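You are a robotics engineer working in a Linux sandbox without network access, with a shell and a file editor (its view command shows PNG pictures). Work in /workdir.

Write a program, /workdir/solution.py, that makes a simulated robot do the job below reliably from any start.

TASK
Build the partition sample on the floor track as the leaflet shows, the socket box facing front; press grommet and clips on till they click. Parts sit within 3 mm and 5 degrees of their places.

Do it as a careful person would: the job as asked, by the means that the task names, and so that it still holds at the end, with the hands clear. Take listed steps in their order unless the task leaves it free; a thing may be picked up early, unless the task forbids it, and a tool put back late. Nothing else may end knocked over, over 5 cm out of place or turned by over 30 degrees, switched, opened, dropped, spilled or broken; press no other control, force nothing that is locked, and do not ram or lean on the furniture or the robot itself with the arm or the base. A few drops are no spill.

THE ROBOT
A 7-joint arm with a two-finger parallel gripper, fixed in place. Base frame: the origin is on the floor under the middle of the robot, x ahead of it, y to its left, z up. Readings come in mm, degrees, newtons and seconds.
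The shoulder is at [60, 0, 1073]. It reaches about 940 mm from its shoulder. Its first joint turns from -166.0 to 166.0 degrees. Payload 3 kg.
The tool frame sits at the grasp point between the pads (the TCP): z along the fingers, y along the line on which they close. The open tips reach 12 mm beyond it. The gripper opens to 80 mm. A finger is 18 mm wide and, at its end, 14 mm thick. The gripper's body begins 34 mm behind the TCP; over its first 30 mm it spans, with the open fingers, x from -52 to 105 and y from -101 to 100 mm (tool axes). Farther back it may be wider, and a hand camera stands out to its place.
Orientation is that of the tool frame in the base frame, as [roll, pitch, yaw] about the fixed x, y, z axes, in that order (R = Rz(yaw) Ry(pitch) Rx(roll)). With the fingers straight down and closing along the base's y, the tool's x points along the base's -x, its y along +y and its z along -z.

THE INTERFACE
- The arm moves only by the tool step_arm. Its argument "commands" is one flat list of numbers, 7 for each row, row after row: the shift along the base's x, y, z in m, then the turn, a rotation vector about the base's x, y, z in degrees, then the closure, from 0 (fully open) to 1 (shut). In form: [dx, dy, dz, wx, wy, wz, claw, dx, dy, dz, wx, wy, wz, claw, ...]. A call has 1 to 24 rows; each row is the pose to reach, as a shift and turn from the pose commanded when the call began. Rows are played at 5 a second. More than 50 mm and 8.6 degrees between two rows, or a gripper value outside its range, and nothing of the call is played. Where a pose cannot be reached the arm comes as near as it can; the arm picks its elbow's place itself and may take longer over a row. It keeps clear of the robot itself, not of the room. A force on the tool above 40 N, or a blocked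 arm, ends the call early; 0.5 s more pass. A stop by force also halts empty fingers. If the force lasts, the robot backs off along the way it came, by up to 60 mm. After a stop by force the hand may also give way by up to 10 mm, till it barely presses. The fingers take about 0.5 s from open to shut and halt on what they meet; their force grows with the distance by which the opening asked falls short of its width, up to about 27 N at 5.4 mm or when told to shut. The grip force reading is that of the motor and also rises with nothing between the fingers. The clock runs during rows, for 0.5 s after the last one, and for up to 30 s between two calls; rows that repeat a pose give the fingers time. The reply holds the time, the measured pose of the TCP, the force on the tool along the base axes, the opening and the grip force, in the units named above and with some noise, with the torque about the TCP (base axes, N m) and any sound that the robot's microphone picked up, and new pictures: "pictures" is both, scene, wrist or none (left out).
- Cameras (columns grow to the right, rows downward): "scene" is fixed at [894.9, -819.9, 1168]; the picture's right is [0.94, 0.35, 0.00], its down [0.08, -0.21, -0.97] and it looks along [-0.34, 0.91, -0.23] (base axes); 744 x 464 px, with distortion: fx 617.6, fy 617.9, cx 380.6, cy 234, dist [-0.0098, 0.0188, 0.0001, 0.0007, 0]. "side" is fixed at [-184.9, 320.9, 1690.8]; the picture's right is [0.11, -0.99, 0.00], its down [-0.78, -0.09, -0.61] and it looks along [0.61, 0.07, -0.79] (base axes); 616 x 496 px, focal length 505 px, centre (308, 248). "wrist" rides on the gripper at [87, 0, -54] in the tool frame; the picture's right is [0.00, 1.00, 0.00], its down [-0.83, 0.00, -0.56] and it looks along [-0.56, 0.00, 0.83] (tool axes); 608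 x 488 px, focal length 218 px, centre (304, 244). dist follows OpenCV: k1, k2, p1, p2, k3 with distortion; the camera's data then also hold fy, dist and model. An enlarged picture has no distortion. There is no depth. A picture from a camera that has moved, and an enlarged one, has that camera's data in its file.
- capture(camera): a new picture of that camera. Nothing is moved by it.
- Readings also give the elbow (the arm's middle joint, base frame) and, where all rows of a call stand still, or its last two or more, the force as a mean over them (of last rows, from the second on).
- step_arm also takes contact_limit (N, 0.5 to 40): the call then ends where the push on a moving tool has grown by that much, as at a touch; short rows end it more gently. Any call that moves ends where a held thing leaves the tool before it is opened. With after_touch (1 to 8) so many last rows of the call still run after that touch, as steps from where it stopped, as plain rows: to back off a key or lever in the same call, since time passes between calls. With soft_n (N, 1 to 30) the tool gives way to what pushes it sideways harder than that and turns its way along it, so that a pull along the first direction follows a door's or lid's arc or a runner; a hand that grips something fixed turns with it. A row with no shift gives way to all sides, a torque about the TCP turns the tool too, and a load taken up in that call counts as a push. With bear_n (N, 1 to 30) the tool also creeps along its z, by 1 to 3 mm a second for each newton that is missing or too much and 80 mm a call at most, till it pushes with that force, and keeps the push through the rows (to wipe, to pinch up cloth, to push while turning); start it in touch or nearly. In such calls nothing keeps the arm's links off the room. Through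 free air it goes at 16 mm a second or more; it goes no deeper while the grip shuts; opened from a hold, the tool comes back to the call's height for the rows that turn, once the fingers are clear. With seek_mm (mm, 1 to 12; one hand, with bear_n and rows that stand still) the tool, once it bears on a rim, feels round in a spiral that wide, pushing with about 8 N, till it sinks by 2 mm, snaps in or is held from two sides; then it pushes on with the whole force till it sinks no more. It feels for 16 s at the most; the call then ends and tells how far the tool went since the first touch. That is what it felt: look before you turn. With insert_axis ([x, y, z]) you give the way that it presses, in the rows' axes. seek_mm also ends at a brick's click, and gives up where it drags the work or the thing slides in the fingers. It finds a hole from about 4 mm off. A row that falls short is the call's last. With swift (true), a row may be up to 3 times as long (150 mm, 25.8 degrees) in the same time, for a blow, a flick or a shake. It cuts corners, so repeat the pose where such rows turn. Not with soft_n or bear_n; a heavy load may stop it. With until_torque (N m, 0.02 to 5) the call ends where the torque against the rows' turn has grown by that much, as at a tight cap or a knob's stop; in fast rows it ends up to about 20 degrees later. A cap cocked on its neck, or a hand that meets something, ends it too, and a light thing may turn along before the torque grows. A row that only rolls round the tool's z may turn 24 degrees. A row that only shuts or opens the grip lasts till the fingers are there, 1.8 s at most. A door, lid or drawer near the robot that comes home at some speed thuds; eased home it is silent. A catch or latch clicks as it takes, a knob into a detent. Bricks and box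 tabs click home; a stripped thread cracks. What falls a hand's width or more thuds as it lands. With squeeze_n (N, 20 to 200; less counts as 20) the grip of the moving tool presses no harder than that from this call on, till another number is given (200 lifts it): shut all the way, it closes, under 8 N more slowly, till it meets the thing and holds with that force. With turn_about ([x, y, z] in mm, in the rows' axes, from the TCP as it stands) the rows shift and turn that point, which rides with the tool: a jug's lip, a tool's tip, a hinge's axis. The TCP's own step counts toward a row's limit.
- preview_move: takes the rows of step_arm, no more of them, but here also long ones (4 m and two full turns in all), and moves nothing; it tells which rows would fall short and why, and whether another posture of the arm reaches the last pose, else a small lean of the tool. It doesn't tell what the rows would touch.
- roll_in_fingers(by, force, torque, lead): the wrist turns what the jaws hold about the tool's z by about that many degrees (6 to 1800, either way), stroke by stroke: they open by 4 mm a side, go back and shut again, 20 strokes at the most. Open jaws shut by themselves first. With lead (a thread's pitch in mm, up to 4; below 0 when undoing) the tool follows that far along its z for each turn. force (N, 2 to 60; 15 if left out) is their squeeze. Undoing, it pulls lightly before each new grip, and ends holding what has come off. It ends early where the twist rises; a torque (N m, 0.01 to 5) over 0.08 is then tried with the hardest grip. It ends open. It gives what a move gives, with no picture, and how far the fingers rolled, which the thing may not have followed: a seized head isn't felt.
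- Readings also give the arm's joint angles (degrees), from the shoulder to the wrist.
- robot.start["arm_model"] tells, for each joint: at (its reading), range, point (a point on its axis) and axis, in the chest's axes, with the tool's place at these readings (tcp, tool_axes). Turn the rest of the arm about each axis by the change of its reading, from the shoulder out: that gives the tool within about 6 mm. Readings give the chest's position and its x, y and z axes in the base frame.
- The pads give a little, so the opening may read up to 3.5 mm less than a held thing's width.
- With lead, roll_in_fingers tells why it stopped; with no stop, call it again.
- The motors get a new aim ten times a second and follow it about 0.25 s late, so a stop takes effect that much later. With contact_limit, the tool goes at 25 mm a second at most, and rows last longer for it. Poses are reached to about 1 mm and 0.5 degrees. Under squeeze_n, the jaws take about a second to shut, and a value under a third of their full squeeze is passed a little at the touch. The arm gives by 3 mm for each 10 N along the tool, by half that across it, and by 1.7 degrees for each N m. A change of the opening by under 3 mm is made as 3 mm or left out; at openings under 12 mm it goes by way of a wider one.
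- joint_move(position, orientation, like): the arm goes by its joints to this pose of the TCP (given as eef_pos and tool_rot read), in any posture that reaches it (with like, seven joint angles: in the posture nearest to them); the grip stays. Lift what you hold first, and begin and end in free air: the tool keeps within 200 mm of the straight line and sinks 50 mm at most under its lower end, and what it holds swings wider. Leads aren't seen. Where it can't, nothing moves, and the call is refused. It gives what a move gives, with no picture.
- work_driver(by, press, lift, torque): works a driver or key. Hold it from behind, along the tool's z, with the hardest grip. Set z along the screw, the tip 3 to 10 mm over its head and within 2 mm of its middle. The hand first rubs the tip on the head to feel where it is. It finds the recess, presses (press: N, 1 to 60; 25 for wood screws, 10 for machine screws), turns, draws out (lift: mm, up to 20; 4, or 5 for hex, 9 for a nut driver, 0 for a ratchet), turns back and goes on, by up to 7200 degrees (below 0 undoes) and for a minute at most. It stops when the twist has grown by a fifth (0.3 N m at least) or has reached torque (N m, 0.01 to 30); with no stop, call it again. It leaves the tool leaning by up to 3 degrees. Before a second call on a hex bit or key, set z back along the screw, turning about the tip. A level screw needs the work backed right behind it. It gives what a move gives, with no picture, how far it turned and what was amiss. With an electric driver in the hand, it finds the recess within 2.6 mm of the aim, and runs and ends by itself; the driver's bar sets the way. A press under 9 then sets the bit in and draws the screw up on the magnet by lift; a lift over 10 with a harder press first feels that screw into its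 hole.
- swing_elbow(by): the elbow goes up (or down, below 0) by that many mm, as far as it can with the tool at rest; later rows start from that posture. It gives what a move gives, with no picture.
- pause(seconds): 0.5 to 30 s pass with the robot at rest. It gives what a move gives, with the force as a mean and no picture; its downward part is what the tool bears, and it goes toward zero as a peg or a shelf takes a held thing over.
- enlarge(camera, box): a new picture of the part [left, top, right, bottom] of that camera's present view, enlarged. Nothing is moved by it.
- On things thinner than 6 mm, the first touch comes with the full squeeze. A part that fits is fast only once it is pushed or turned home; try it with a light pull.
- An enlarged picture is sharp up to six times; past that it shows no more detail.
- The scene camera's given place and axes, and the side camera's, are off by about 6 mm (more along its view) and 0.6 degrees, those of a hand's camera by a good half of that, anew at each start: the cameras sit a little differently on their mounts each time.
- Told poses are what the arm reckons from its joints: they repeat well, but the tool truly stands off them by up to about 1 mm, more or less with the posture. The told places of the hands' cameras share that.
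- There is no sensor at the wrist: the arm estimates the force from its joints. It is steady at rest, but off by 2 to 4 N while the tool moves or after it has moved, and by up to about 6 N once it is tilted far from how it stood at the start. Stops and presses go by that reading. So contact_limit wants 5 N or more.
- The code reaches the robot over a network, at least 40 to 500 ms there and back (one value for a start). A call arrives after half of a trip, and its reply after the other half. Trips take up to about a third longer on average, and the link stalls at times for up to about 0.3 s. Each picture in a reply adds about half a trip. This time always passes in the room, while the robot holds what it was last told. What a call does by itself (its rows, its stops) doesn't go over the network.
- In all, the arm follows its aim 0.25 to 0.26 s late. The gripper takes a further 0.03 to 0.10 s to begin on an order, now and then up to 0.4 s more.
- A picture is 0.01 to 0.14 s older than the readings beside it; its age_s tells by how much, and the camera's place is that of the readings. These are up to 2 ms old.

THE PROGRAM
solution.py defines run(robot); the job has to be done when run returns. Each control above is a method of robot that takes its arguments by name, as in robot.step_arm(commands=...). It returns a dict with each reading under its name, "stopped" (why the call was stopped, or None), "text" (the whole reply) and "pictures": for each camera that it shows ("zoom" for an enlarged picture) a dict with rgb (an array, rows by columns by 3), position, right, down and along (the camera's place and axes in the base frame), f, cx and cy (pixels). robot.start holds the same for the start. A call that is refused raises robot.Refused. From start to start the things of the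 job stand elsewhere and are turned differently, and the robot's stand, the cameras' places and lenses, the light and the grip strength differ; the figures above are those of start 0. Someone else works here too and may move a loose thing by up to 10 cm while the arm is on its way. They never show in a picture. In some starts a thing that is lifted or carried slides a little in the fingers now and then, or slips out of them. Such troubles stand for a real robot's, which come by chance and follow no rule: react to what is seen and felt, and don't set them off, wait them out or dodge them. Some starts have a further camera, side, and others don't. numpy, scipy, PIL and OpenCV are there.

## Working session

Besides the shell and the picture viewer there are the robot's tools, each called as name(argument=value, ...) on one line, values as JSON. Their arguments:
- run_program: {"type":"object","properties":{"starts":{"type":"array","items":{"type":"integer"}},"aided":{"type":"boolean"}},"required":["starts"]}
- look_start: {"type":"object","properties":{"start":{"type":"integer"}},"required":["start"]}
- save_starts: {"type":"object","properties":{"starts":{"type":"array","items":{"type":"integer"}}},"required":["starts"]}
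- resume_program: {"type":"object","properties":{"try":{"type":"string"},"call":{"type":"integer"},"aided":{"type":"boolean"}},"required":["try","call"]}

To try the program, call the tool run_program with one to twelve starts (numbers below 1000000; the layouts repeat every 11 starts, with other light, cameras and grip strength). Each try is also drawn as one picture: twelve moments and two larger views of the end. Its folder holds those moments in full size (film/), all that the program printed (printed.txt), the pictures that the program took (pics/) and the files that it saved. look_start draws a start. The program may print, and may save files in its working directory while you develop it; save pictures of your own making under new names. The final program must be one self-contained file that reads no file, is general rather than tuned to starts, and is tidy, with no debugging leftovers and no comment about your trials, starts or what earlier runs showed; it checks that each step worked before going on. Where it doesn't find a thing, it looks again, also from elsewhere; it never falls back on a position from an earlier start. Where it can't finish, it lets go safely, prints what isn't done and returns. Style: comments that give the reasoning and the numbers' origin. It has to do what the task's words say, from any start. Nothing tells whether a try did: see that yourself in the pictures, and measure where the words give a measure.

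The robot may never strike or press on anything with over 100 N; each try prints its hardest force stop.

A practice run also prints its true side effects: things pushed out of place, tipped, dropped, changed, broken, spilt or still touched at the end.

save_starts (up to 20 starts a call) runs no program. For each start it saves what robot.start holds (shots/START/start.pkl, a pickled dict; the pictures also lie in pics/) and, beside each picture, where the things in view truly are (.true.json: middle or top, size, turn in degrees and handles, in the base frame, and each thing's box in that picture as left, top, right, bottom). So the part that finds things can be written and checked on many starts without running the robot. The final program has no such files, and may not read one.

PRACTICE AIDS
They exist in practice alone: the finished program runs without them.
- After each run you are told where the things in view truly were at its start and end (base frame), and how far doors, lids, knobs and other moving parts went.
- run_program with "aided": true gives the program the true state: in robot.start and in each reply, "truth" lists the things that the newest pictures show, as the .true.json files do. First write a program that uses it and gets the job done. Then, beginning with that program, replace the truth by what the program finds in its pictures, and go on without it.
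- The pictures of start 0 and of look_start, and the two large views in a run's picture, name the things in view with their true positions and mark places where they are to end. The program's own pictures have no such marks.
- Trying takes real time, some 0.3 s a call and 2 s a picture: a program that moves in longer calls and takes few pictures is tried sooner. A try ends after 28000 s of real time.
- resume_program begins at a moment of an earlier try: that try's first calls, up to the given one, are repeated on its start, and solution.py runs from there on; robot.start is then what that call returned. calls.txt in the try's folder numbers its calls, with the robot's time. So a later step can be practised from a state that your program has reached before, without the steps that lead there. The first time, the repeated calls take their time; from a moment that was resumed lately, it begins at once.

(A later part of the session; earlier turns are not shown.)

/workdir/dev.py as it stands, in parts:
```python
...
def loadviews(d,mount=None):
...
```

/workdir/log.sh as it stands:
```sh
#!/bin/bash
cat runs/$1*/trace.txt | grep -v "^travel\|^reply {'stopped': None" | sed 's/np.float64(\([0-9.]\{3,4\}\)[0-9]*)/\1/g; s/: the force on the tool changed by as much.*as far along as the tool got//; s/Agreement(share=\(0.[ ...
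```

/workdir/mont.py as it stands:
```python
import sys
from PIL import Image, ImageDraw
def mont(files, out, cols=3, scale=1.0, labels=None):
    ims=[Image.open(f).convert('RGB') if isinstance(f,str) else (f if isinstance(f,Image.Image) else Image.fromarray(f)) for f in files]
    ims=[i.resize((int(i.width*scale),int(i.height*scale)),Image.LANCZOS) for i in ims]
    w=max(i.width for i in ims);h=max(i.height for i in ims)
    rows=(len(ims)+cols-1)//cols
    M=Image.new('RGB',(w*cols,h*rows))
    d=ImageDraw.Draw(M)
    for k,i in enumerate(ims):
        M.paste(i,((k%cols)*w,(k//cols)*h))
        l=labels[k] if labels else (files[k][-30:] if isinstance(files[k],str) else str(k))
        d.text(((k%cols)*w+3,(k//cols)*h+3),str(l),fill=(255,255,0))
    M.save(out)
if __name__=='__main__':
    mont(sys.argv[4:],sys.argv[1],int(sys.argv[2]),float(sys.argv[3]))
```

```bash
cd /workdir && ./log.sh 013_start35 190 | grep -v "^hunt\|^base\|^inspect" | sed -n 260,700p | grep -v "^hold\|^ head track\|^reply {'stopped" | head -150
```

```text
lies [-1.15 0.42 -0.13 0. 0. 0.03]
confirm clip [-0. 0.2 0.13 0.43 0.01 -0.01] A(0.94 163/163) 0.96 132
===== left clip
plan left clip cost 8.8 22.0 9.5 [ 0. 13.61 33.48]
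confirm clip [-0.28 0.04 -0.07 -0.08 0.23 0.08] A(0.95 165/165) 0.96 133
confirm clip [ 0.23 -0.59 0.22 -0.46 -0.26 -0.05] A(0.94 163/163) 0.96 134
grip clip 22.0 21.1 33.1 [-0.2 0.9 0.4] off [ 0.21 0.97 0.77 0.3 -0.28 0.48]
down left clip aim [1.78 0.7 ] height 16.8 stopped in row 9 [-0.8 0.1 -0.1] [ 0.12 -0.1 0.01] 21.1 1
down left clip aim [1.97 0.67] height 17.2 stopped in row 9 [ 0. -0.8 0.9] [0.19 0.06 0.03] 21.1 1
down left clip aim [2.77 0.78] height 17.1 stopped in row 9 [ 0.4 -1.7 -0.2] [0.31 0.09 0.06] 21.1 1
down left clip aim [0.95 0.81] height 17.0 stopped in row 9 [ 0. -1.2 1.1] [ 0.15 0.05 -0.04] 21.1 1
down left clip aim [1.56 1.75] height 16.2 stopped in row 10 [ 0. -0.4 -0.1] [0.12 0.04 0.06] 21.2 1
down left clip aim [ 1.25 -0.1 ] height 16.2 stopped in row 10 [0.4 0.3 0.1] [ 0. 0.08 -0.02] 21.2 1
down left clip aim [2.86 0.81] height 16.7 stopped in row 10 [ 0.1 -1. -0.4] [0.15 0.07 0.03] 21.2 1
down left clip aim [-0.66 0.79] height 16.7 stopped in row 9 [0.1 0.3 1.1] [0.1 0.13 0.01] 21.2 1
TROUBLE the left clip does not go in None
set down [ 0.95 -0.65 0.54 -0.1 -0.16 0.36] None [1.1 0.1 2.2]
lies [ 1.98 -0.76 -0.08 0. -0. 0.86]
confirm clip [-0.02 0.11 0.04 0.26 0.05 0.01] A(0.93 164/164) 0.96 156
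===== left clip
plan left clip cost 6.2 22.0 12.0 [ -0. -20.41 30.98]
confirm clip [ 0.07 0.66 -0.11 0.12 -0. -0.03] A(0.97 137/137) 0.97 157
confirm clip [-0.01 -0.38 0.3 -0.23 -0.08 -0.03] A(0.93 163/163) 0.96 158
grip clip 22.0 21.2 33.1 [0.7 0.1 0.1] off [ 0.19 -0.56 -0.33 0.03 0.06 -0.31]
down left clip aim [2.5 4.38] height 17.1 stopped in row 10 [-0.6 -0.1 0.4] [0.05 0.12 0.02] 21.2 1
down left clip aim [3.17 4.04] height 16.8 stopped in row 10 [0. 0.2 0.3] [0.12 0.08 0.12] 21.2 1
down left clip aim [3.9 5.01] height 17.7 stopped in row 9 [-0.8 0.5 -1.2] [ 0. -0.02 -0.02] 21.3 1
down left clip aim [1.69 5.39] height 17.4 stopped in row 10 [0.4 0.7 0.6] [0.06 0.14 0.1 ] 21.3 1
down left clip aim [2.42 7.33] height 16.9 stopped in row 9 [-4.2 2.6 1.5] [0.22 0.21 0.03] 21.3 1
down left clip aim [2.63 5.81] height 17.1 stopped in row 9 [-0.7 1.2 0.1] [0.09 0.16 0.14] 21.3 1
down left clip aim [4.47 6.94] height 17.0 stopped in row 9 [-0.6 0.1 0.2] [ 0.11 -0.01 -0.08] 21.4 1
down left clip aim [1.72 5.02] height 13.9 stopped in row 10 [-0.7 -0.5 1.6] [ 0.27 0.02 -0.04] 21.3 1
TROUBLE the left clip does not go in None
set down [-0.1 -0.41 0.29 -0. -0.02 -0.33] None [ 0.2 -0.8 2.4]
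lies [ 0.09 -0.98 -0.18 -0. 0. -0.27]
confirm clip [ 0.02 0.01 -0.06 -0.09 -0.03 -0. ] A(0.95 163/163) 0.97 180
===== left clip
plan left clip cost 5.0 22.0 9.5 [ -0. -34.02 33.48]
confirm clip [-0.06 0.16 -0.02 -0.19 -0.05 0.1 ] A(0.96 165/165) 0.96 181
confirm clip [-0.26 0.62 -0.05 0.39 0.17 -0.09] A(0.94 163/163) 0.97 182
grip clip 22.0 21.2 33.0 [-0.3 -0.6 -0.4] off [-0.9 0.22 0.22 0.01 0.08 0.42]
down left clip aim [4.66 5.31] height 18.5 stopped in row 9 [-0.5 0.7 1.4] [0.13 0.1 0.01] 21.1 1
down left clip aim [5.16 3.36] height 18.2 stopped in row 9 [-1. 0.9 0.4] [ 0.14 -0.02 0.13] 21.1 1
down left clip aim [5.4 2.21] height 18.1 stopped in row 9 [-1. 0.3 2.2] [0.18 0.08 0.03] 21.1 1
down left clip aim [2.71 3.16] height 18.3 stopped in row 7 [-1.3 1.2 0.1] [ 0.01 -0.01 0.04] 21.1 1
down left clip aim [3.06 3.64] height 18.2 stopped in row 9 [-1.5 0.8 0.5] [0.1 0.1 0.05] 21.1 1
down left clip aim [3. 2.13] height 18.0 stopped in row 9 [-1.2 -0.5 2.1] [0.23 0.09 0. ] 21.1 1
down left clip aim [4.7 2.97] height 18.5 stopped in row 9 [-0.9 0.5 0.7] [0.15 0.08 0.06] 21.1 1
down left clip aim [0.95 3.12] height 18.6 stopped in row 9 [0.1 0.8 0.8] [ 0.07 0.15 -0.1 ] 21.1 1
TROUBLE the left clip does not go in None
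set down [ 0.71 0.4 1.18 0.01 -0.1 -0.13] None [-0.8 -0.6 3.6]
lies [ 0.79 0.92 -0.02 -0. -0. -0.12]
confirm clip [ 0.06 -0.28 0.19 -0.31 -0.13 -0.01] A(0.95 163/163) 0.97 204
===== left clip
plan left clip cost 4.3 22.0 9.5 [ 0. 37.42 33.48]
confirm clip [-0.3 -0.7 -0.2 0.01 0. -0.02] A(0.92 137/137) 0.93 205
confirm clip [ 0.05 0.08 0.14 0.24 -0.04 0. ] A(0.92 135/135) 0.95 206
grip clip 22.0 21.2 33.2 [ 0.1 0.4 -0.3] off [-0.21 0.1 -0.23 0.14 0.22 0.37]
down left clip aim [3.83 2.68] height 18.4 stopped in row 9 [-0.3 0.6 0.9] [ 0.09 0.04 -0.04] 21.1 1
down left clip aim [3.14 1.94] height 17.9 stopped in row 9 [0. 1. 1.5] [-0.03 0.18 0.06] 21.1 1
down left clip aim [4.39 2.42] height 17.7 stopped in row 9 [0.3 0.3 1.1] [0.12 0.25 0.08] 21.1 1
down left clip aim [2.27 2.07] height 18.2 stopped in row 9 [-1. 0. 2.2] [ 0.24 -0.02 -0.01] 21.1 1
down left clip aim [4.26 3.2 ] height 17.8 stopped in row 9 [-0.9 0.6 1.1] [ 0.1 -0.03 0.03] 21.1 1
down left clip aim [4.26 1.53] height 17.9 stopped in row 9 [-1.1 -1.2 1.5] [ 0.26 -0.07 0.05] 21.1 1
down left clip aim [5.24 1.8 ] height 18.0 stopped in row 9 [ 0.2 -0.8 0.3] [0.24 0.16 0.05] 21.1 1
down left clip aim [1.36 1.67] height 17.8 stopped in row 9 [ 1.3 -0.2 1.1] [0.18 0.15 0.05] 21.1 1
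TROUBLE the left clip does not go in None
set down [-0.08 -0.06 0.11 0.07 -0.08 0.07] None [-0.2 -0.1 0.6]
lies [ 0.19 -0.12 0.06 -0. -0. -0.23]
confirm clip [ 0.03 -0.01 0.08 -0.04 -0.06 -0. ] A(0.92 135/135) 0.96 228
===== left clip
plan left clip cost 8.5 22.0 12.0 [ 0. 30.62 30.98]
confirm clip [ 0.04 -0.09 -0.13 0.52 0.02 0.05] A(0.95 165/165) 0.96 229
confirm clip [-0.06 -0.62 0.07 -0.5 -0.04 -0.06] A(0.94 163/163) 0.96 230
grip clip 22.0 21.2 33.5 [ 0.5 -0.7 1.3] off [ 0.09 -0.31 -0.16 -0.18 0.24 -0.17]
down left clip aim [4.31 2.52] height 17.4 stopped in row 9 [-0.4 0.6 0. ] [ 0.13 0.13 -0.12] 21.2 1
down left clip aim [4.83 3. ] height 16.2 stopped in row 10 [-1.4 -0.5 -0.1] [ 0.18 -0.08 0.04] 21.2 1
down left clip aim [6.41 3.32] height 15.1 stopped in row 10 [-1. 0.1 0. ] [ 0.1 -0.02 0.12] 21.3 1
down left clip aim [4.87 3.48] height 15.9 stopped in row 9 [-0.8 0.9 -0.6] [-0.02 0. 0.01] 21.3 1
down left clip aim [5.88 4.47] height 15.6 stopped in row 10 [-0.2 0.3 1.3] [0.09 0.11 0.04] 21.3 1
down left clip aim [6.03 2.8 ] height 16.9 stopped in row 9 [-0.2 -0.2 -0.5] [0.13 0. 0.09] 21.3 1
down left clip aim [7.76 3.82] height 15.9 stopped in row 10 [-0.7 -1. 0.3] [ 0.24 0.05 -0.06] 21.4 1
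down left clip aim [4.18 3.81] height 10.6 stopped in row 12 [-0.7 0.7 0.2] [0.07 0.09 0.02] 21.3 1
TROUBLE the left clip does not go in None
 SLID [-0.29 -0.28 0.61 -1.26 -6.99 -0.51] 0.91
 SLID [-0.07 -0.29 1.05 -1.26 -8.21 -0.51] 0.94
set down [ 0.1 0.47 -0.03 -0.07 0.14 0.21] None [ 0.1 -1. 0.3]
lies [ 0.43 2.51 -0.2 0. 0. 0.11]
confirm clip [-0.03 0.09 -0.07 0.28 0.07 -0.01] A(0.93 163/163) 0.96 252
===== left clip
plan left clip cost 7.5 22.0 12.0 [ -0. -41.73 31.2 ]
confirm clip [0.03 0.75 0.05 0.08 0. 0.05] A(0.97 127/127) 0.98 253
confirm clip [-0.03 -0.05 0.44 0.37 -0.08 -0.05] A(0.92 125/125) 0.95 254
grip clip 22.0 21.4 33.0 [ 0.1 -0.9 1. ] off [-0.75 0.25 -0.21 0.24 -0.1 -0.15]
down left clip aim [5.48 0.63] height 8.0 None [ 0.8 -2.4 6.5] [0.54 0.03 0.01] 21.4 1
 SLID [-0.81 -0.47 -0.02 -0.28 7.89 -0.38] 0.93
down left clip aim [4.64 0.32] height 8.3 stopped in row 13 [ 1.3 -0.1 0.8] [0.18 0.14 0.16] 21.4 1
 SLID [-0.88 0.22 -0.07 -0.13 7.94 -0. ] 0.93
down left clip aim [ 4.98 -0.6 ] height 10.7 stopped in row 12 [ 0.7 -1.5 -0.1] [0.17 0.08 0.01] 21.4 1
 SLID [-0.31 0.13 0.24 -0.02 6.59 -0.15] 0.96
 SLID [-0.31 0.13 0.25 -0.02 6.61 -0.14] 0.96
down left clip aim [ 3.54 -1.91] height 15.6 stopped in row 10 [ 0.3 -0.5 1.3] [ 0.14 -0.03 0.06] 21.4 1
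down left clip aim [4.03 0.24] height 8.6 stopped in row 13 [ 0. -0.7 1. ] [0.12 0.06 0.12] 21.4 1
 SLID [ 0.84 -0.78 2.87 2.1 13.37 -0.37] 0.68
down left clip aim [ 3.89 -1.39] height 10.6 stopped in row 12 [-0.5 -1.3 2.7] [0.33 0.17 0.08] 21.4 1
 SLID [ 0.86 0.4 -0.13 -0.83 -1.44 0.35] 0.37
 SLID [12.39 0.29 18.19 -0.9 13.31 0.69] 0.71
down left clip aim [4.76 1.62] height 21.8 stopped in row 6 [ 0.2 -1. 0.5] [0.17 0.09 0.01] 21.6 1
 SLID [-7.63 -1.05 -7.14 -2.67 -3.76 1.19] 0.66
down left clip aim [1.06 3.44] height 6.2 None [ 0. -1.7 3.3] [0.44 0.22 0.09] 21.6 1
 left clip [-0.42 1.09 7.03 -0.75 -0.23 0.31] A(0.30 163/163)
MEASURED left clip [-0.21 0.25 13.31] 9.38150909139508 A(0.86 605/619) [273, 274, 275]
press left clip over home 18.02 [-2.4 1.3 17.7] None 1
press left clip over home 17.82 [-2.5 0.8 21. ] None 1
press left clip over home 17.62 [-2.9 0.4 24.2] None 1
press left clip over home 17.52 [-4.4 0.2 28.4] None 1
press left clip over home 17.42 [-4.7 0.2 30.1] None 1
press left clip over home 17.42 [-5.2 -0.1 33.7] None 1
press left clip over home 17.22 [-5.5 -0.4 37.3] None 1
press left clip over home 17.22 [-0.8 -0.7 4.2] stopped in row 1: the force on the tool passed its limit at 41 N (the readings are from after the stop); the commanded pose is now the measure
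reply {'stops so far': '1, the hardest at 41 N'}
reply {'stops so far': '1, the hardest at 41 N'}
 left clip [-0.14 0.02 0.05 -0.19 0.23 0.01] A(0.22 153/208)
reply {'stops so far': '1, the hardest at 41 N'}
reply {'stops so far': '1, the hardest at 41 N'}
reply {'stops so far': '1, the hardest at 41 N'}
reply {'stops so far': '1, the hardest at 41 N'}
MEASURED left clip [ 0.26 1.05 12.6 ] 9.807984091784078 A(0.83 652/672) [276, 277, 278]
reply {'stops so far': '1, the hardest at 41 N'}
reply {'stops so far': '1, the hardest at 41 N'}
reply {'stops so far': '1, the hardest at 41 N'}
reply {'stops so far': '1, the hardest at 41 N'}
reply {'stops so far': '1, the hardest at 41 N'}
reply {'stops so far': '1, the hardest at 41 N'}
reply {'stops so far': '1, the hardest at 41 N'}
reply {'stops so far': '1, the hardest at 41 N'}
press left clip over home 17.25 [-3. 0.9 24.9] None 1
reply {'stops so far': '1, the hardest at 41 N'}
press left clip over home 16.65 [-3.7 0.9 37.5] None 1
press left clip over home 16.45 [-0.1 -0.5 4.2] stopped in row 1: the force on the tool passed its limit at 50 N (the readings are from after the stop); the commanded pose is now the measure
reply {'stops so far': '2, the hardest at 50 N'}
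reply {'stops so far': '2, the hardest at 50 N'}
 left clip [-0.46 -0.49 -0.44 -0.58 0.36 -1.31] A(0.25 151/208)
reply {'stops so far': '2, the hardest at 50 N'}
reply {'stops so far': '2, the hardest at 50 N'}
reply {'stops so far': '2, the hardest at 50 N'}
reply {'stops so far': '2, the hardest at 50 N'}
MEASURED left clip [ 0.47 1.31 12.53] 10.020369008601067 A(0.83 652/672) [279, 280, 281]
offset left clip [ 0.47 1.31 12.53] 10.020369008601067
TROUBLE it did not click None
```

```bash
cd /workdir && cat > t17.py <<'E'
from dev import *
V=loadviews('013_start35')
ids=[72,78,88,90,112,114,273,274,275]
mont([V[i-1].rgb for i in ids],'v/a.png',3,0.85,ids)
E
python3 t17.py
```

```text
(no output)
```

View /workdir/v/a.png

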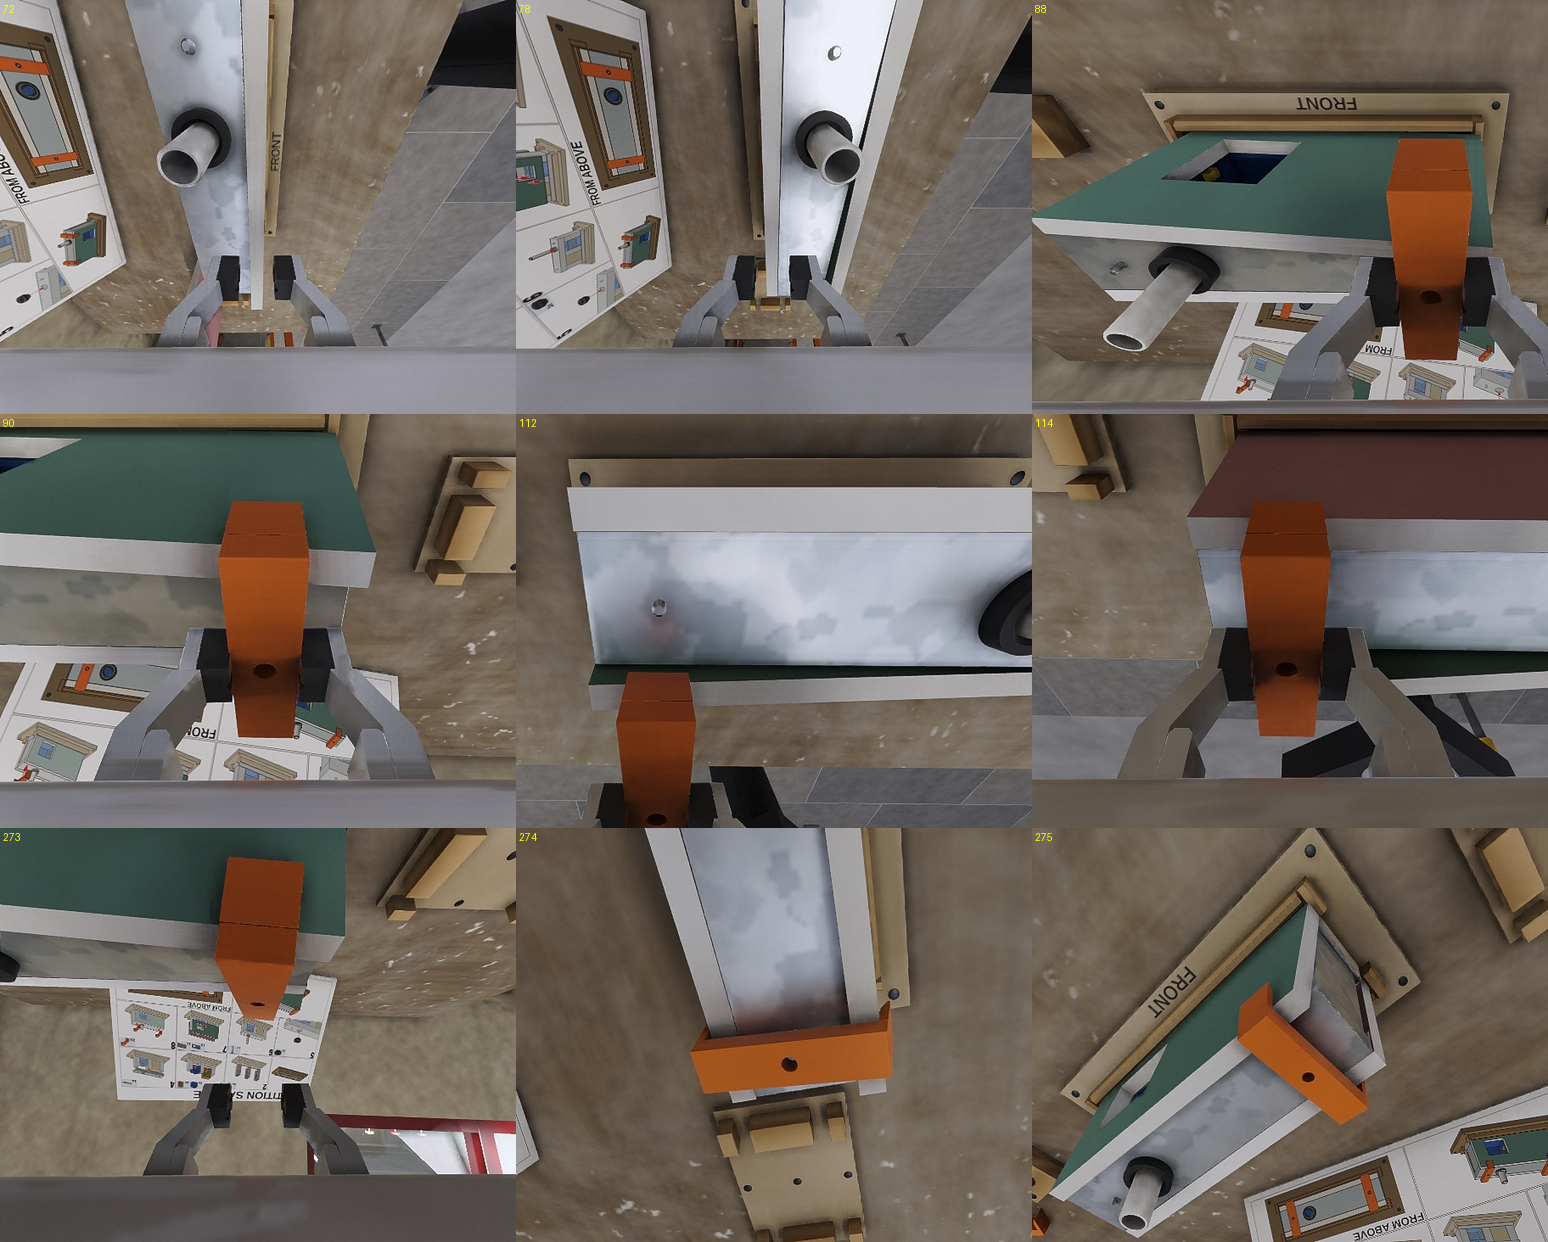

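```bash
cd /workdir && cat > t17.py <<'E'
from dev import *
V=loadviews('013_start35')
ids=[68,69,70,71,75,77]
mont([V[i-1].rgb for i in ids],'v/a.png',3,0.85,ids)
E
python3 t17.py; grep -n "step_arm\|enlarge" runs/013_start35/calls.txt | head -3; ./log.sh 013_start36 190 | grep -v "^hunt\|^base\|^inspect" | head -120
```

```text
1:1 3.1 s step_arm
3:3 4.5 s enlarge
4:4 10.4 s step_arm
reply {'out of reach, approached as far as the arm can': 'row 1'}
front [0.04, 0.29]
calibrated [411.21 481.57 756.71] -45.01562235636598 [ 1.39 4.08 0.96 -0.24 0.24 -0.08] A(0.83 7063/7063)
found green board [187.02 716.99 814.03] -45.053636680935114 [-0. 0. 1.]
found pink board [232.28 762.33 814.39] -45.07632569658098 [-0. 0. 1.]
found head track [270.47 340.84 755.16] -41.3627338500525 [-0. -0. 1.]
found wool [681.75 452.36 791.18] 49.58745923940236 [ 0. -0. 1.]
found box [765.18 410.94 781.55] 125.69299543108102 [ 0. -0. 1.]
found conduit [598.72 244.33 791.76] -51.22499170618566 [0. 0. 1.]
found stud [-11.27 651.96 802.81] -159.25814271400446 [-0. -0. 1.]
found stud [294.63 821.13 804.43] 70.58646992783495 [ 0. -0. 1.]
found clip [469.12 289.79 749.63] -154.4495704944997 [-1. -0. 0.]
found clip [566.79 357. 749.89] -21.09497457152217 [-1. 0. 0.]
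found grommet [381.95 355.15 746.58] 38.92034692469316 [ 0. -0. 1.]
reply {'stopped': "stopped in row 9"}
felt True 1.9907293846553102 758.7038193097998 [-1.3 1.9 1.1]
reply {'out of reach, approached as far as the arm can': 'row 1'}
found stud [686.5 606.52 757.61] -20.441375255016773 [ 1. -0. 0.]
===== left stud
plan left stud cost 3.0 48 22.0 [ -2.3 0. 122.31]
confirm stud [ 0.28 0.87 -0.74 -0.29 -0.35 -0.15] A(0.87 292/292) 0.90 22
confirm stud [-0.25 0.06 -0.01 0.09 0.01 -0.22] A(0.88 370/370) 0.92 23
grip stud 48 47.9 20.5 [-0.7 1.1 0.1] off [ 0.06 0.11 -0.64 -0.01 -0.26 0.06]
hold stud [-0.1 -0.19 0.47 0.12 0.21 -0.05] 0.87 418 24 47.9
hold stud [ 1. -0.07 -0.08 0.19 -0.21 0.23] 0.80 420 26 47.9
down left stud aim [0. 0.] height 0.6 None [-0.5 -2.2 1.9] [-0.15 0. 0.1 ] 47.9 0
 left stud [-0.16 -0.14 0.13 -0.02 -0.06 -0.23] A(0.79 307/311)
offset left stud [-0.23 -0.11 0.13] 0.23798982925019369
===== middle stud
plan middle stud cost 4.9 35 22.0 [ -0. 20.5 120. ]
confirm stud [ 0.6 -0.34 0.54 -0.21 0.12 0.18] A(0.75 257/257) 0.78 28
confirm stud [-0.43 0.44 -0.01 -0.11 -0.03 -0.53] A(0.88 240/240) 0.91 29
grip stud 35 35.0 20.4 [-1.4 0.9 -1.1] off [ 0.27 -0.21 0.21 -0.39 -0.06 0.09]
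hold stud [ 0.35 -0.16 -0.24 -0.1 -0.19 -0.25] 0.77 170 30 35.0
hold stud [-0.73 0.37 0.21 -0.04 0.2 0.21] 0.79 171 32 35.0
down middle stud aim [0. 0.] height 0.3 None [-0.4 1.6 3.4] [-0.44 -0.02 0.08] 35.0 0
 middle stud [-0.31 0.06 0.05 0.24 0.02 -0.22] A(0.84 221/251)
offset middle stud [-0.28 -0.21 0.05] 0.32033098024545253
===== right stud
detour wool cost 1.3 46 22.0 [ 0. 0. 94.99]
reply {'out of reach, approached as far as the arm can': 'row 1'}
review stud A(0.34 290/353) 0.5260754053542261 [34]
confirm wool [-1.2 0.54 -0.29 -0.12 0.32 1.67] A(0.83 135/135) 0.86 34
confirm wool [ 0.45 0.14 0.05 0.06 -0.67 0.06] A(0.88 135/135) 0.91 35
grip wool 46 45.9 20.4 [-1.4 0. -0.8] off [-0.74 -0.21 -0.43 -0.09 0.06 -0.47]
hold wool [ 0.49 -0.79 -0.18 -0.4 0.35 0.44] 0.91 124 36 45.9
hold wool [-0.43 0.11 -0.03 -0.04 0.49 -0.15] 0.87 132 37 45.9
set down [-0.32 0.58 0.13 0.14 0.34 -0.2 ] None [-0.7 -0.5 0.3]
lies [ 0.17 0.65 -0.22 0. 0. -0.27]
confirm wool [-0.34 0.17 0.15 0.09 0.46 0.16] A(0.87 135/135) 0.91 39
TROUBLE there was no way to take the stud None
===== right stud
detour box cost 4.3 74.0 22.0 [ 0. 0.38 63.51]
review stud A(0.36 427/427) 0.4569404834064831 [40]
TROUBLE something near the box has been moved None
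reply {'out of reach, approached as far as the arm can': 'row 1'}
found stud [688. 594.63 765.58] 45.801677907193785 [-0. 1. 0.]
===== right stud
detour box cost 4.3 74.0 22.0 [ 0. 0.38 63.51]
review stud A(0.21 292/292) 0.5070383942046971 [48]
confirm box [-0.63 1.22 -0.12 -0.3 0.03 0.41] A(0.88 215/215) 0.89 48
confirm box [ 0.13 -0.3 -0.28 0.22 0.04 -0.28] A(0.89 207/207) 0.92 49
grip box 74.0 73.9 20.4 [-2.5 1.5 -0.1] off [ 0.22 -0.21 1.13 0.37 -0.01 0.23]
hold box [ 0.34 -0.81 -1.26 -0.37 0.27 -0.02] 0.87 179 50 73.9
reply {'out of reach, approached as far as the arm can': 'row 1'}
hold box [ 0.24 0.74 -0.21 0.06 -0.39 -0.07] 0.91 178 51 73.9
set down [ 0.28 -0.02 0.14 -0.22 0.01 0.09] None [-0.7 0.1 1. ]
lies [ 0.27 0.34 -0.51 -0.01 0. 0.08]
confirm box [-0.22 -0.2 0.01 -0.18 0.21 -0.19] A(0.88 209/209) 0.92 53
TROUBLE there was no way to take the stud None
===== right stud
TROUBLE there was no way to take the stud None
===== right stud
TROUBLE there was no way to take the stud None
===== right stud
TROUBLE there was no way to take the stud None
===== right stud
TROUBLE there was no way to take the stud None
===== right stud
TROUBLE there was no way to take the stud None
===== right stud
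TROUBLE there was no way to take the stud None
===== right stud
TROUBLE there was no way to take the stud None
cpu 121.097898578
```

View /workdir/v/a.png

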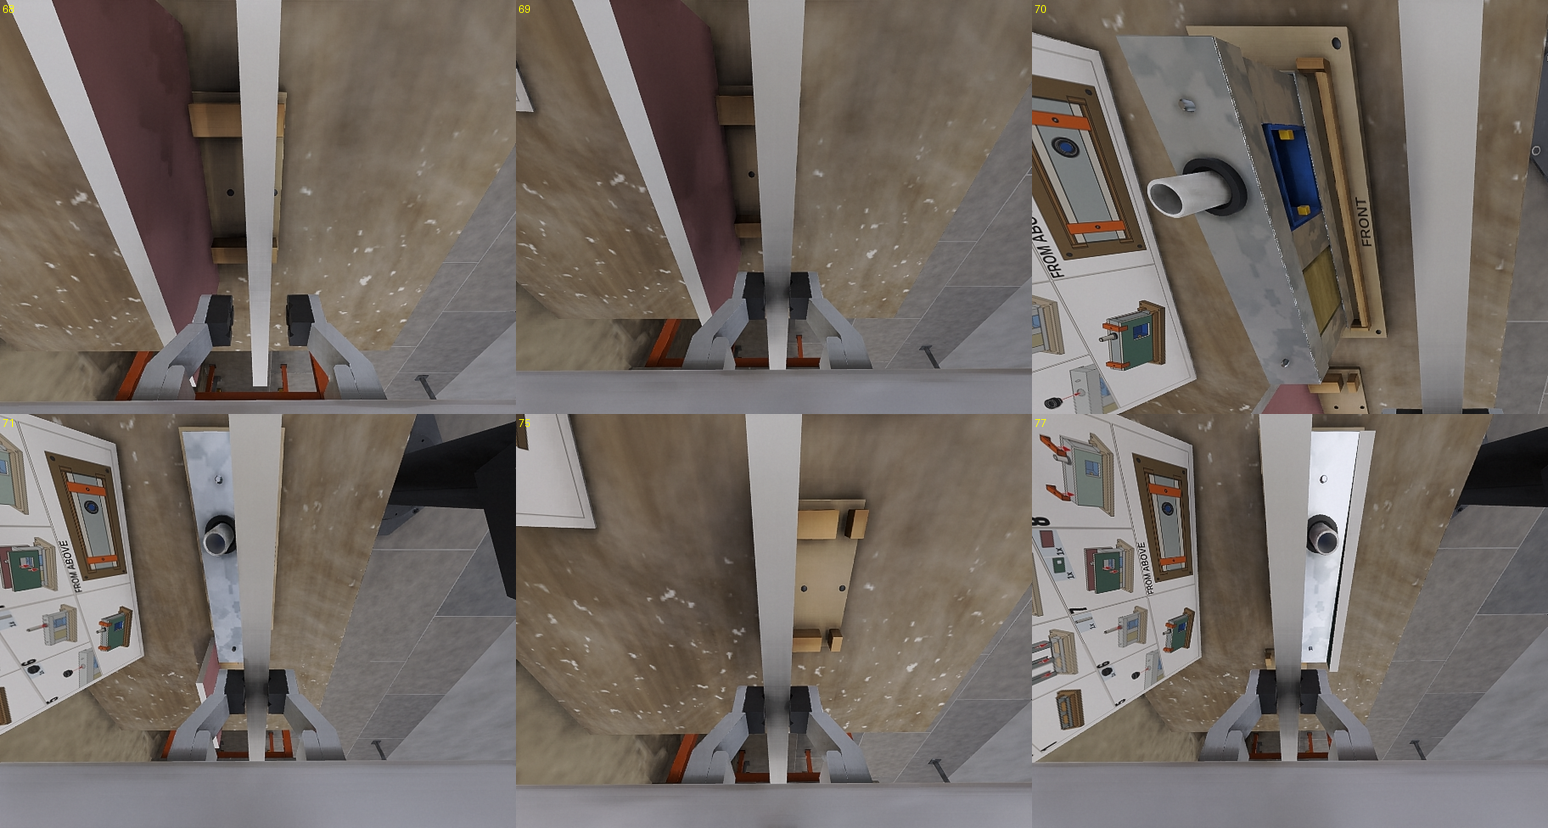

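```bash
cd /workdir && grep "hunt stud\|inspect stud" runs/013_start36/trace.txt | cut -c1-120 | head -50; ./log.sh 013_start37 190 | grep -v "^hunt\|^base\|^inspect" | grep -n -B7 -A9 "TROUBLE\|MEASURED\|SLID" | cut -c1-170 | head -190
```

```text
hunt stud 0.70 [-11.27 651.96 802.81] like 0.77
hunt stud 0.65 [294.63 821.13 804.43] like 0.65
hunt stud 0.41 [642.64 661.3  803.76] like 0.39
hunt stud 0.35 [761.78 599.02 803.08] like 0.34
hunt stud 0.35 [652.74 639.56 804.79] like 0.38
hunt stud 0.34 [282.83 788.43 803.57] like 0.58
hunt stud 0.33 [670.48 628.64 804.59] like 0.40
hunt stud 0.32 [689.71 672.54 802.98] like 0.37
hunt stud 0.32 [769.92 562.47 803.61] like 0.38
hunt stud 0.31 [648.82 629.42 803.24] like 0.41
hunt stud 0.30 [738.52 540.73 804.37] like 0.39
inspect stud 0.70 lead 5.8 []
inspect stud 0.65 lead 9.2 []
hunt stud 0.50 [685.89 605.67 757.96] like 0.33
hunt stud 0.41 [752.79 619.24 759.13] like 0.33
inspect stud 0.50 lead inf []
inspect stud 0.57 lead inf [20]
inspect stud 0.57 lead inf [20, 21]
hunt stud 0.53 [687.94 594.45 765.74] like 0.48
inspect stud 0.53 lead 0.4 []
inspect stud 0.79 lead 1.1 [44]
inspect stud 0.69 lead 0.8 [44, 45]
inspect stud 0.64 lead 0.7 [44, 45, 46]
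inspect stud 0.63 lead 1.6 [44, 45, 46, 47]
47-===== wool
48-plan wool cost 3.8 46 22.0 [15.35 -0. 97.39]
49-confirm wool [ 1.95 0.08 0.84 -0.01 -0.63 0.22] A(0.90 73/73) 0.92 33
50-confirm wool [-0.3 -0.07 -0.25 -0.16 -0.04 0.11] A(0.87 82/82) 0.90 34
51-grip wool 46 46.0 33.6 [ 2.7 -1.7 0.6] off [-0.3 0.44 -0.28 0.28 0.11 -0.21]
52-hold wool [-2.29 -0.12 0.36 -0.63 0.49 -0.01] 0.84 117 35 46.0
53-reply {'stopped': 'stopped in row 6: the held thing left the tool; the commanded pose is now the measured one', 'stopped in row 6': 'the held thing left the tool; the 
54:TROUBLE the arm was stopped on its way stopped in row 6: the held thing left the tool; the commanded pose is now the measured one
55-found wool [541.78 677.77 792.22] -113.16300860781013 [-0. -0. 1.]
56-===== wool
57-plan wool cost 2.6 46 22.0 [ 1.12 0. 96.49]
58-confirm wool [-0.29 -1.66 0.81 -1.06 -0.39 0.28] A(0.74 99/99) 0.78 40
59-confirm wool [ 1.25 2.05 -0.13 0.93 0.5 -0.01] A(0.81 135/135) 0.84 41
60-grip wool 46 46.0 34.2 [ 2.4 -0.9 0.2] off [-0.34 -0.06 0.36 0.27 0.06 -0.12]
61-hold wool [ 0.49 -0.29 -0.01 -0.49 -0.2 -0.03] 0.83 135 42 46.0
62- left stud [-0.25 -0.63 -1.15 -0.52 0.08 -0.13] A(0.76 229/262)
63- middle stud [ 0.28 -0.13 -0.12 0.06 0.16 -0.07] A(0.84 85/331)
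--
67-down wool aim [0.35 0. ] height 0.3 None [ 1.9 -1.2 2.4] [0.27 0.38 0.16] 46.0 0
68- wool [-0.87 0.35 0.44 -0.13 -0.42 -0.02] A(0.82 73/108)
69-offset wool [-1.26 0.47 0.44] 0.44468364829862955
70-===== socket box
71-plan socket box cost 3.6 47.0 12.0 [ 0.21 -0. 72.68]
72-confirm box [ 0.38 0.28 0.42 -0.05 -0.04 0.42] A(0.89 209/209) 0.91 46
73-confirm box [-0.25 0.42 0.22 -0.44 0.1 0.86] A(0.12 207/207) 0.14 47
74:TROUBLE the box is not where it was None
75-found box [760.92 380.06 782.35] -95.2693274262964 [0. 0. 1.]
76-===== socket box
77-plan socket box cost 3.7 47.0 12.0 [ 0.21 -0. 72.68]
78-confirm box [ 0.17 0.36 -0.21 -0.06 0.11 -0.12] A(0.88 209/209) 0.90 51
79-confirm box [-0.31 0.04 0.24 -0. 0.05 -0.15] A(0.89 205/205) 0.92 52
80-grip box 47.0 46.4 27.0 [ 2.5 -1.1 1.1] off [ 0.42 -0.18 -0.18 0.07 -0.04 0.05]
81-hold box [-0.45 -0.03 0.05 -0.03 0.27 -0. ] 0.90 178 53 46.4
82- middle stud [ 0.86 0.03 -0.21 0.28 -0.11 0.82] A(0.70 193/434)
83- right stud [ 0.23 0.51 -0.74 0.47 0.19 -0.2 ] A(0.75 316/362)
--
146-offset green board [-0.08 -0.21 -0.07] 0.1707023863639941
147-===== pink board
148-plan pink board cost 22.8 12.5 12.0 [ 92.88 -0. 136.46]
149-confirm pink board [ 1.36 0.24 0.85 0.02 0.1 -0.03] A(0.93 198/198) 0.50 83
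150-confirm pink board [-0.01 0.07 -0.06 0.01 0.13 0.01] A(0.96 161/161) 0.60 84
151-grip pink board 12.5 12.2 33.6 [1.3 0.2 2.1] off [-0.87 -0.66 -0.84 0.2 -0.23 0.03]
152-hold pink board [ 1.34 -0.04 -2.73 0.54 0.42 -0.57] 0.59 84 85 12.2
153: SLID [ 1.39 -0.19 -0.02 -0.23 7.44 -0.44] 0.94
154-reply {'out of reach, approached as far as the arm can': 'row 1'}
155-reply {'out of reach, approached as far as the arm can': 'row 1'}
156-hold pink board [-0.1 0.28 -0.13 1.78 1.57 -1.14] 0.47 70 87 12.2
157: SLID [ 4.54 0.3 -2.93 1.93 5.2 -0.37] 0.51
158: SLID [-0.12 0. 5.59 0.03 25.58 -0.04] 0.95
159-reply {'stopped': "stopped in row 12"}
160-down pink board aim [0. 0.] height 17.3 stopped in row 12 [ 1.1 -2.1 0.9] [0.28 0.3 0.32] 12.2 1
161-hold pink board [ 0.21 0.3 1.08 1.21 0.64 -2.14] 0.47 50 88 12.5
162: SLID [ 7.16 0.19 0.22 0.44 19.07 0.2 ] 0.79
163-down pink board aim [0. 0.] height 13.1 None [ 0.5 -1.6 0.8] [0.37 0.19 0.21] 12.5 1
164- pink board [-0.04 0.04 -0.12 -0.04 0.24 0.09] A(0.90 20/20)
165-offset pink board [ 0.24 0.09 -0.12] 0.2585774947266601
166-===== left clip
167-detour clip cost 15.4 4.2 9.5 [-17.38 42.5 10.57]
168-reply {'out of reach, approached as far as the arm can': 'row 1'}
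169-confirm clip [0.49 0.34 0.57 0.25 0.48 0.58] A(0.93 235/235) 0.95 90
170-confirm clip [-0.43 -0.24 0.08 0.35 0.19 -0.34] A(0.96 232/232) 0.64 91
171-grip clip 4.2 3.0 33.7 [ 2. -2.6 0.3] off [-0.18 -0.22 -0.22 0.09 -0.03 -0.09]
--
208-confirm clip [ 0.09 -0.04 -0.01 0.01 0.04 0.06] A(0.93 156/156) 0.96 109
209-detour clip cost 15.1 4.2 9.5 [-17.38 42.5 10.57]
210-confirm clip [0.29 0.22 0.24 0.27 0.39 0.28] A(0.93 235/235) 0.94 110
211-confirm clip [-0.34 -0. 0.03 -0.08 0.01 -0.35] A(0.95 213/213) 0.82 111
212-grip clip 4.2 3.0 34.5 [ 2.4 -1.1 0.7] off [ 0.3 -0.25 0.12 -0.23 0.15 0.09]
213-hold clip [ 0.2 -0.21 -0.9 0.46 -0. -0. ] 0.93 204 112 3.0
214-reply {'stopped': 'stopped in row 3: the held thing left the tool; the commanded pose is now the measured one', 'heard': 'thud', 'stopped in row 3': 'the held thing l
215:TROUBLE the arm was stopped on its way stopped in row 3: the held thing left the tool; the commanded pose is now the measured one
216-found clip [508.74 290.63 755.43] -26.84706679922374 [-0. -0. -1.]
217-===== right clip
218-detour clip cost 9.1 4.2 22.0 [ 4.14 -42.5 10.64]
219-confirm clip [ 0.69 0.46 -0.02 0.22 0.2 0.15] A(0.82 130/130) 0.82 116
220-confirm clip [ 0.08 -0. -0.02 0.31 -0.37 -0.17] A(0.91 184/184) 0.95 117
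221-reply {'stopped': "stopped in row 13"}
222:TROUBLE the fingers met something at the clip None
223-===== right clip
224-detour clip cost 9.2 4.2 22.0 [ 4.14 42.5 10.64]
225-confirm clip [-0.01 0.12 -0.2 -0.12 -0.2 -0.3 ] A(0.87 140/140) 0.88 118
226-confirm clip [-0.16 -0.61 0.54 -0.46 0.15 0.27] A(0.92 201/201) 0.95 119
227-reply {'stopped': "stopped in row 13"}
228:TROUBLE the fingers met something at the clip None
229-===== right clip
230-detour clip cost 9.5 4.2 22.0 [-4.14 42.5 10.64]
231-reply {'out of reach, approached as far as the arm can': 'row 1'}
232-review clip A(0.27 177/177) 0.8039218952004836 [120]
233-confirm clip [-0.01 -0.13 -0.11 -0.02 -0. 0.02] A(0.79 140/140) 0.80 120
234-confirm clip [ 0.52 -0.45 0.14 -0.25 -0.32 -0.21] A(0.74 184/184) 0.79 121
235-reply {'stopped': "stopped in row 12"}
236:TROUBLE the fingers met something at the clip None
237-===== right clip
238-detour clip cost 10.7 4.2 16.0 [ 5.24 42.5 4.47]
239-confirm clip [ 0.14 0.17 0.08 -0.23 -0.22 -0.29] A(0.71 207/207) 0.72 122
240-confirm clip [-1.06 3.43 0.02 0.48 0.02 0.32] A(0.89 200/200) 0.59 123
241-grip clip 4.2 3.4 34.4 [ 0.8 -2.5 2. ] off [-0.68 0.36 -0.52 0.08 -0.17 0.02]
242-hold clip [-0.18 -0.83 -0.36 -0.74 0.73 1.04] 0.97 163 124 3.4
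243-reply {'out of reach, approached as far as the arm can': 'row 1'}
244-hold clip [-0.07 0.26 -0.78 -0.44 0.48 -0.41] 0.97 163 125 3.4
245-set down [ 0.09 -0.59 -0.22 0.06 0.01 0.08] None [1.6 2.2 0.4]
--
248-detour clip cost 15.0 4.2 9.5 [ 17.38 -42.5 10.57]
249-reply {'out of reach, approached as far as the arm can': 'row 1'}
250-confirm clip [-0.15 -0.08 0.57 -0.15 -0.14 0.44] A(0.94 235/235) 0.96 128
251-confirm clip [ 0.94 0.11 0.22 -0.27 -0.14 0.09] A(0.96 219/219) 0.85 129
252-grip clip 4.2 3.0 33.8 [ 2.2 -2.7 -0.5] off [-0.47 0.68 0.43 0.06 0.51 -0.13]
253-hold clip [ 0.62 -0.44 -0.54 0.05 -0.2 0.21] 0.94 204 130 3.0
254-hold clip [-1.36 1.15 1.31 -0.56 2.38 -0.55] 0.84 189 131 3.0
255: SLID [0.24 0.88 0.1 0.05 4.89 0.19] 0.88
256-set down [-0.71 0.26 1.78 -0.17 4.5 -0.34] None [ 1.1 -3.3 3.7]
257-lies [ 1.35 -0.56 -0.16 -0. 0. -0.29]
258-confirm clip [-0.48 -0.4 0.43 -1.08 1.21 0.08] A(0.90 196/196) 0.95 133
259-plan right clip cost 3.9 22.0 12.0 [ 0. 20.41 30.98]
260-reply {'out of reach, approached as far as the arm can': 'row 1'}
261-confirm clip [-0.58 0.25 -0.06 0.51 -0.04 -0.24] A(0.86 137/137) 0.87 134
262-confirm clip [ 0.61 -0.2 -0.43 -0.34 -0.8 -0.03] A(0.94 163/163) 0.96 135
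263-grip clip 22.0 21.3 30.5 [ 2.5 -0.9 0. ] off [ 1.04 -0.06 0.47 -0.14 -0.32 -0.08]
264-hold clip [-0.51 0.21 -0.65 0.38 -0.87 0.16] 0.93 129 136 21.3
265- head track [-0.42 -0.92 0.15 -0.5 0.13 -0.07] A(0.91 108/293)
266-hold clip [-0.42 0.24 0.46 -0. 0.13 -0.09] 0.95 129 138 21.3
267- head track [-0.82 -1.62 0.44 -0.85 0.75 0.54] A(0.87 207/544)
268-down right clip aim [-0.49 -0.28] height 4.2 None [ 2.3 -0.6 -1.1] [0.09 0.28 0.11] 21.3 2
269- right clip [-0.51 -0.17 2.32 0.56 0.29 -0.14] A(0.83 136/136)
270-reply {'out of reach, approached as far as the arm can': 'row 1'}
271:MEASURED right clip [-0.41 -0.13 1.08] 0.6692034546841451 A(0.76 585/605) [140, 141, 142]
272-reply {'out of reach, approached as far as the arm can': 'row 1'}
273-press right clip over home 1.37 [ 1.8 -0.7 0.7] None 2
274-press right clip over home 1.27 [ 1.1 -1.4 2.3] None 2
275-press right clip over home 1.27 [ 0.5 -2.1 5.9] None 2
276-press right clip over home 1.27 [ 0. -2.8 9.5] None 2
277-press right clip over home 1.27 [-0.6 -3. 12.7] None 2
278-press right clip over home 1.27 [-0.9 -3.7 16.2] None 2
279-press right clip over home 1.07 [-1.2 -4.1 18.9] None 2
280-reply {'heard': 'snap'}
```

```bash
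cd /workdir && cat > t17.py <<'E'
from dev import *
V=loadviews('013_start35')
ids=[47,48,49,51,52,43]
mont([V[i-1].rgb for i in ids],'v/a.png',3,0.85,ids)
E
python3 t17.py; grep -h "down head" runs/01[23]*/trace.txt | cut -c1-130; cat t3.py
```

```text
down head track aim [0.   0.45] height 0.8 stopped in row 15: the force on the tool changed by as much as was asked; the commanded
down head track aim [ 0.   -0.05] height 1.0 None [-1.2 -1.1  4.4] [-0.23  0.01 -0.06] 53.1 0
down head track aim [0.   0.58] height 1.1 None [-2.2 -0.4  4.1] [-0.03 -0.36  0.08] 53.2 0
down head track aim [0.   0.23] height 0.5 None [ 0.5 -0.5  6.1] [-0.03  0.04  0.22] 53.3 0
down head track aim [0.   0.04] height 7.9 stopped in row 12: the force on the tool changed by as much as was asked; the commanded
down head track aim [0.   0.11] height 7.5 stopped in row 12: the force on the tool changed by as much as was asked; the commanded
down head track aim [0.9 0.3] height 7.2 stopped in row 13: the force on the tool changed by as much as was asked; the commanded p
down head track aim [-0.9  0.3] height 0.9 None [-0.7  1.1  5. ] [0.11 0.12 0.04] 53.2 0
down head track aim [ 0.  -0.1] height 0.2 None [2.  0.4 1.8] [0.06 0.03 0.24] 53.2 0
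from dev import *
LEAF={0:(679,575,-41),1:(225,876,0),2:(792,-535,-148),3:(665,716,-44),4:(768,723,-44),7:(814,65,-86),8:(608,734,-38),9:(571,683,-61),10:(639,713,-34),5:(733,549,-32),6:(670,638,-42)}
def describe(part,plan):
    a=part.pose@plan.grasp; b=plan.goal@plan.grasp
    return 'cost %.1f w %.0f d %.0f at %s tilt %.0f/%.0f camz %.2f r %.0f'%(plan.cost,plan.width,plan.depth,plan.grasp[:3,3].round(1),np.degrees(np.arccos(-a[2,2]*.999999)),np.degrees(np.arccos(-b[2,2]*.999999)),a[2,0],np.hypot(a[0,3]-60,a[1,3]))
def world(n,cls=None):
    m=(cls or Planner)(FakeRobot(n)); m.bench=739.5; m.tallest=142
    m.parts=truth_parts(shot_truth(n))
    g=[p for p in m.parts if p.kind is GREEN][0]
    B=g.pose@shift(325,-8,10); m.base=Part(BASE,B); m.home=B
    c=[p for p in m.parts if p.kind is CONDUIT][0]; L=LEAF[n%11]
    m.fixtures=[m.base,Part(LEAFLET,shift(*L[:2],740)@turn('z',L[2])),Part(HOLDER,c.pose@shift(z=-8))]+[Thing(RACK,p.pose) for p in m.parts if p.kind in (GREEN,PINK)]
    m.trodden=np.vstack([apply(t.pose,t.shape.corners) for t in m.things() if t.shape not in (GREEN.shape,PINK.shape)])
    return m,B
if __name__=='__main__':
  for n in map(int,sys.argv[1:]):
    m,B=world(n); T=time.time()
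    print('=== start',n,len(m.parts),'base r %.0f'%np.hypot(B[0,3]-60,B[1,3]))
    loose=list(m.parts)
    G=lambda place:[B@shift(z=place.loose)@place.pose@tw for tw in place.kind.twins]
    for k,place in enumerate(PLACES):
        t=time.time()
        goals=G(place)
        cands=[p for p in loose if p.kind is place.kind]
        for it in range(4):
            plans=[(m.plan(p,m.things([p]),goals,place.entry),p) for p in cands]
            plans=[x for x in plans if x[0]]
            if plans:
                plan,p=min(plans,key=lambda x:x[0].cost)
                if plan.cost>5.5 or time.time()-t>10: print('%-12s'%place.name,describe(p,plan),'%.1fs'%(time.time()-t))
                break
            p=cands[0]
            d=m.detour(p,m.things([p]),goals,place.entry,3)
            if not d: print(place.name,'NO WAY',np.hypot(p.pose[0,3]-60,p.pose[1,3]),'%.1fs'%(time.time()-t)); break
            print('   detour',place.name,describe(p,d[0]),apply(inv(B),d[1][:3,3]).round(),'%.1fs'%(time.time()-t)); p.pose=d[1]
        p.pose=B@place.pose; loose.remove(p)
    print('   total %.0fs'%(time.time()-T))
```

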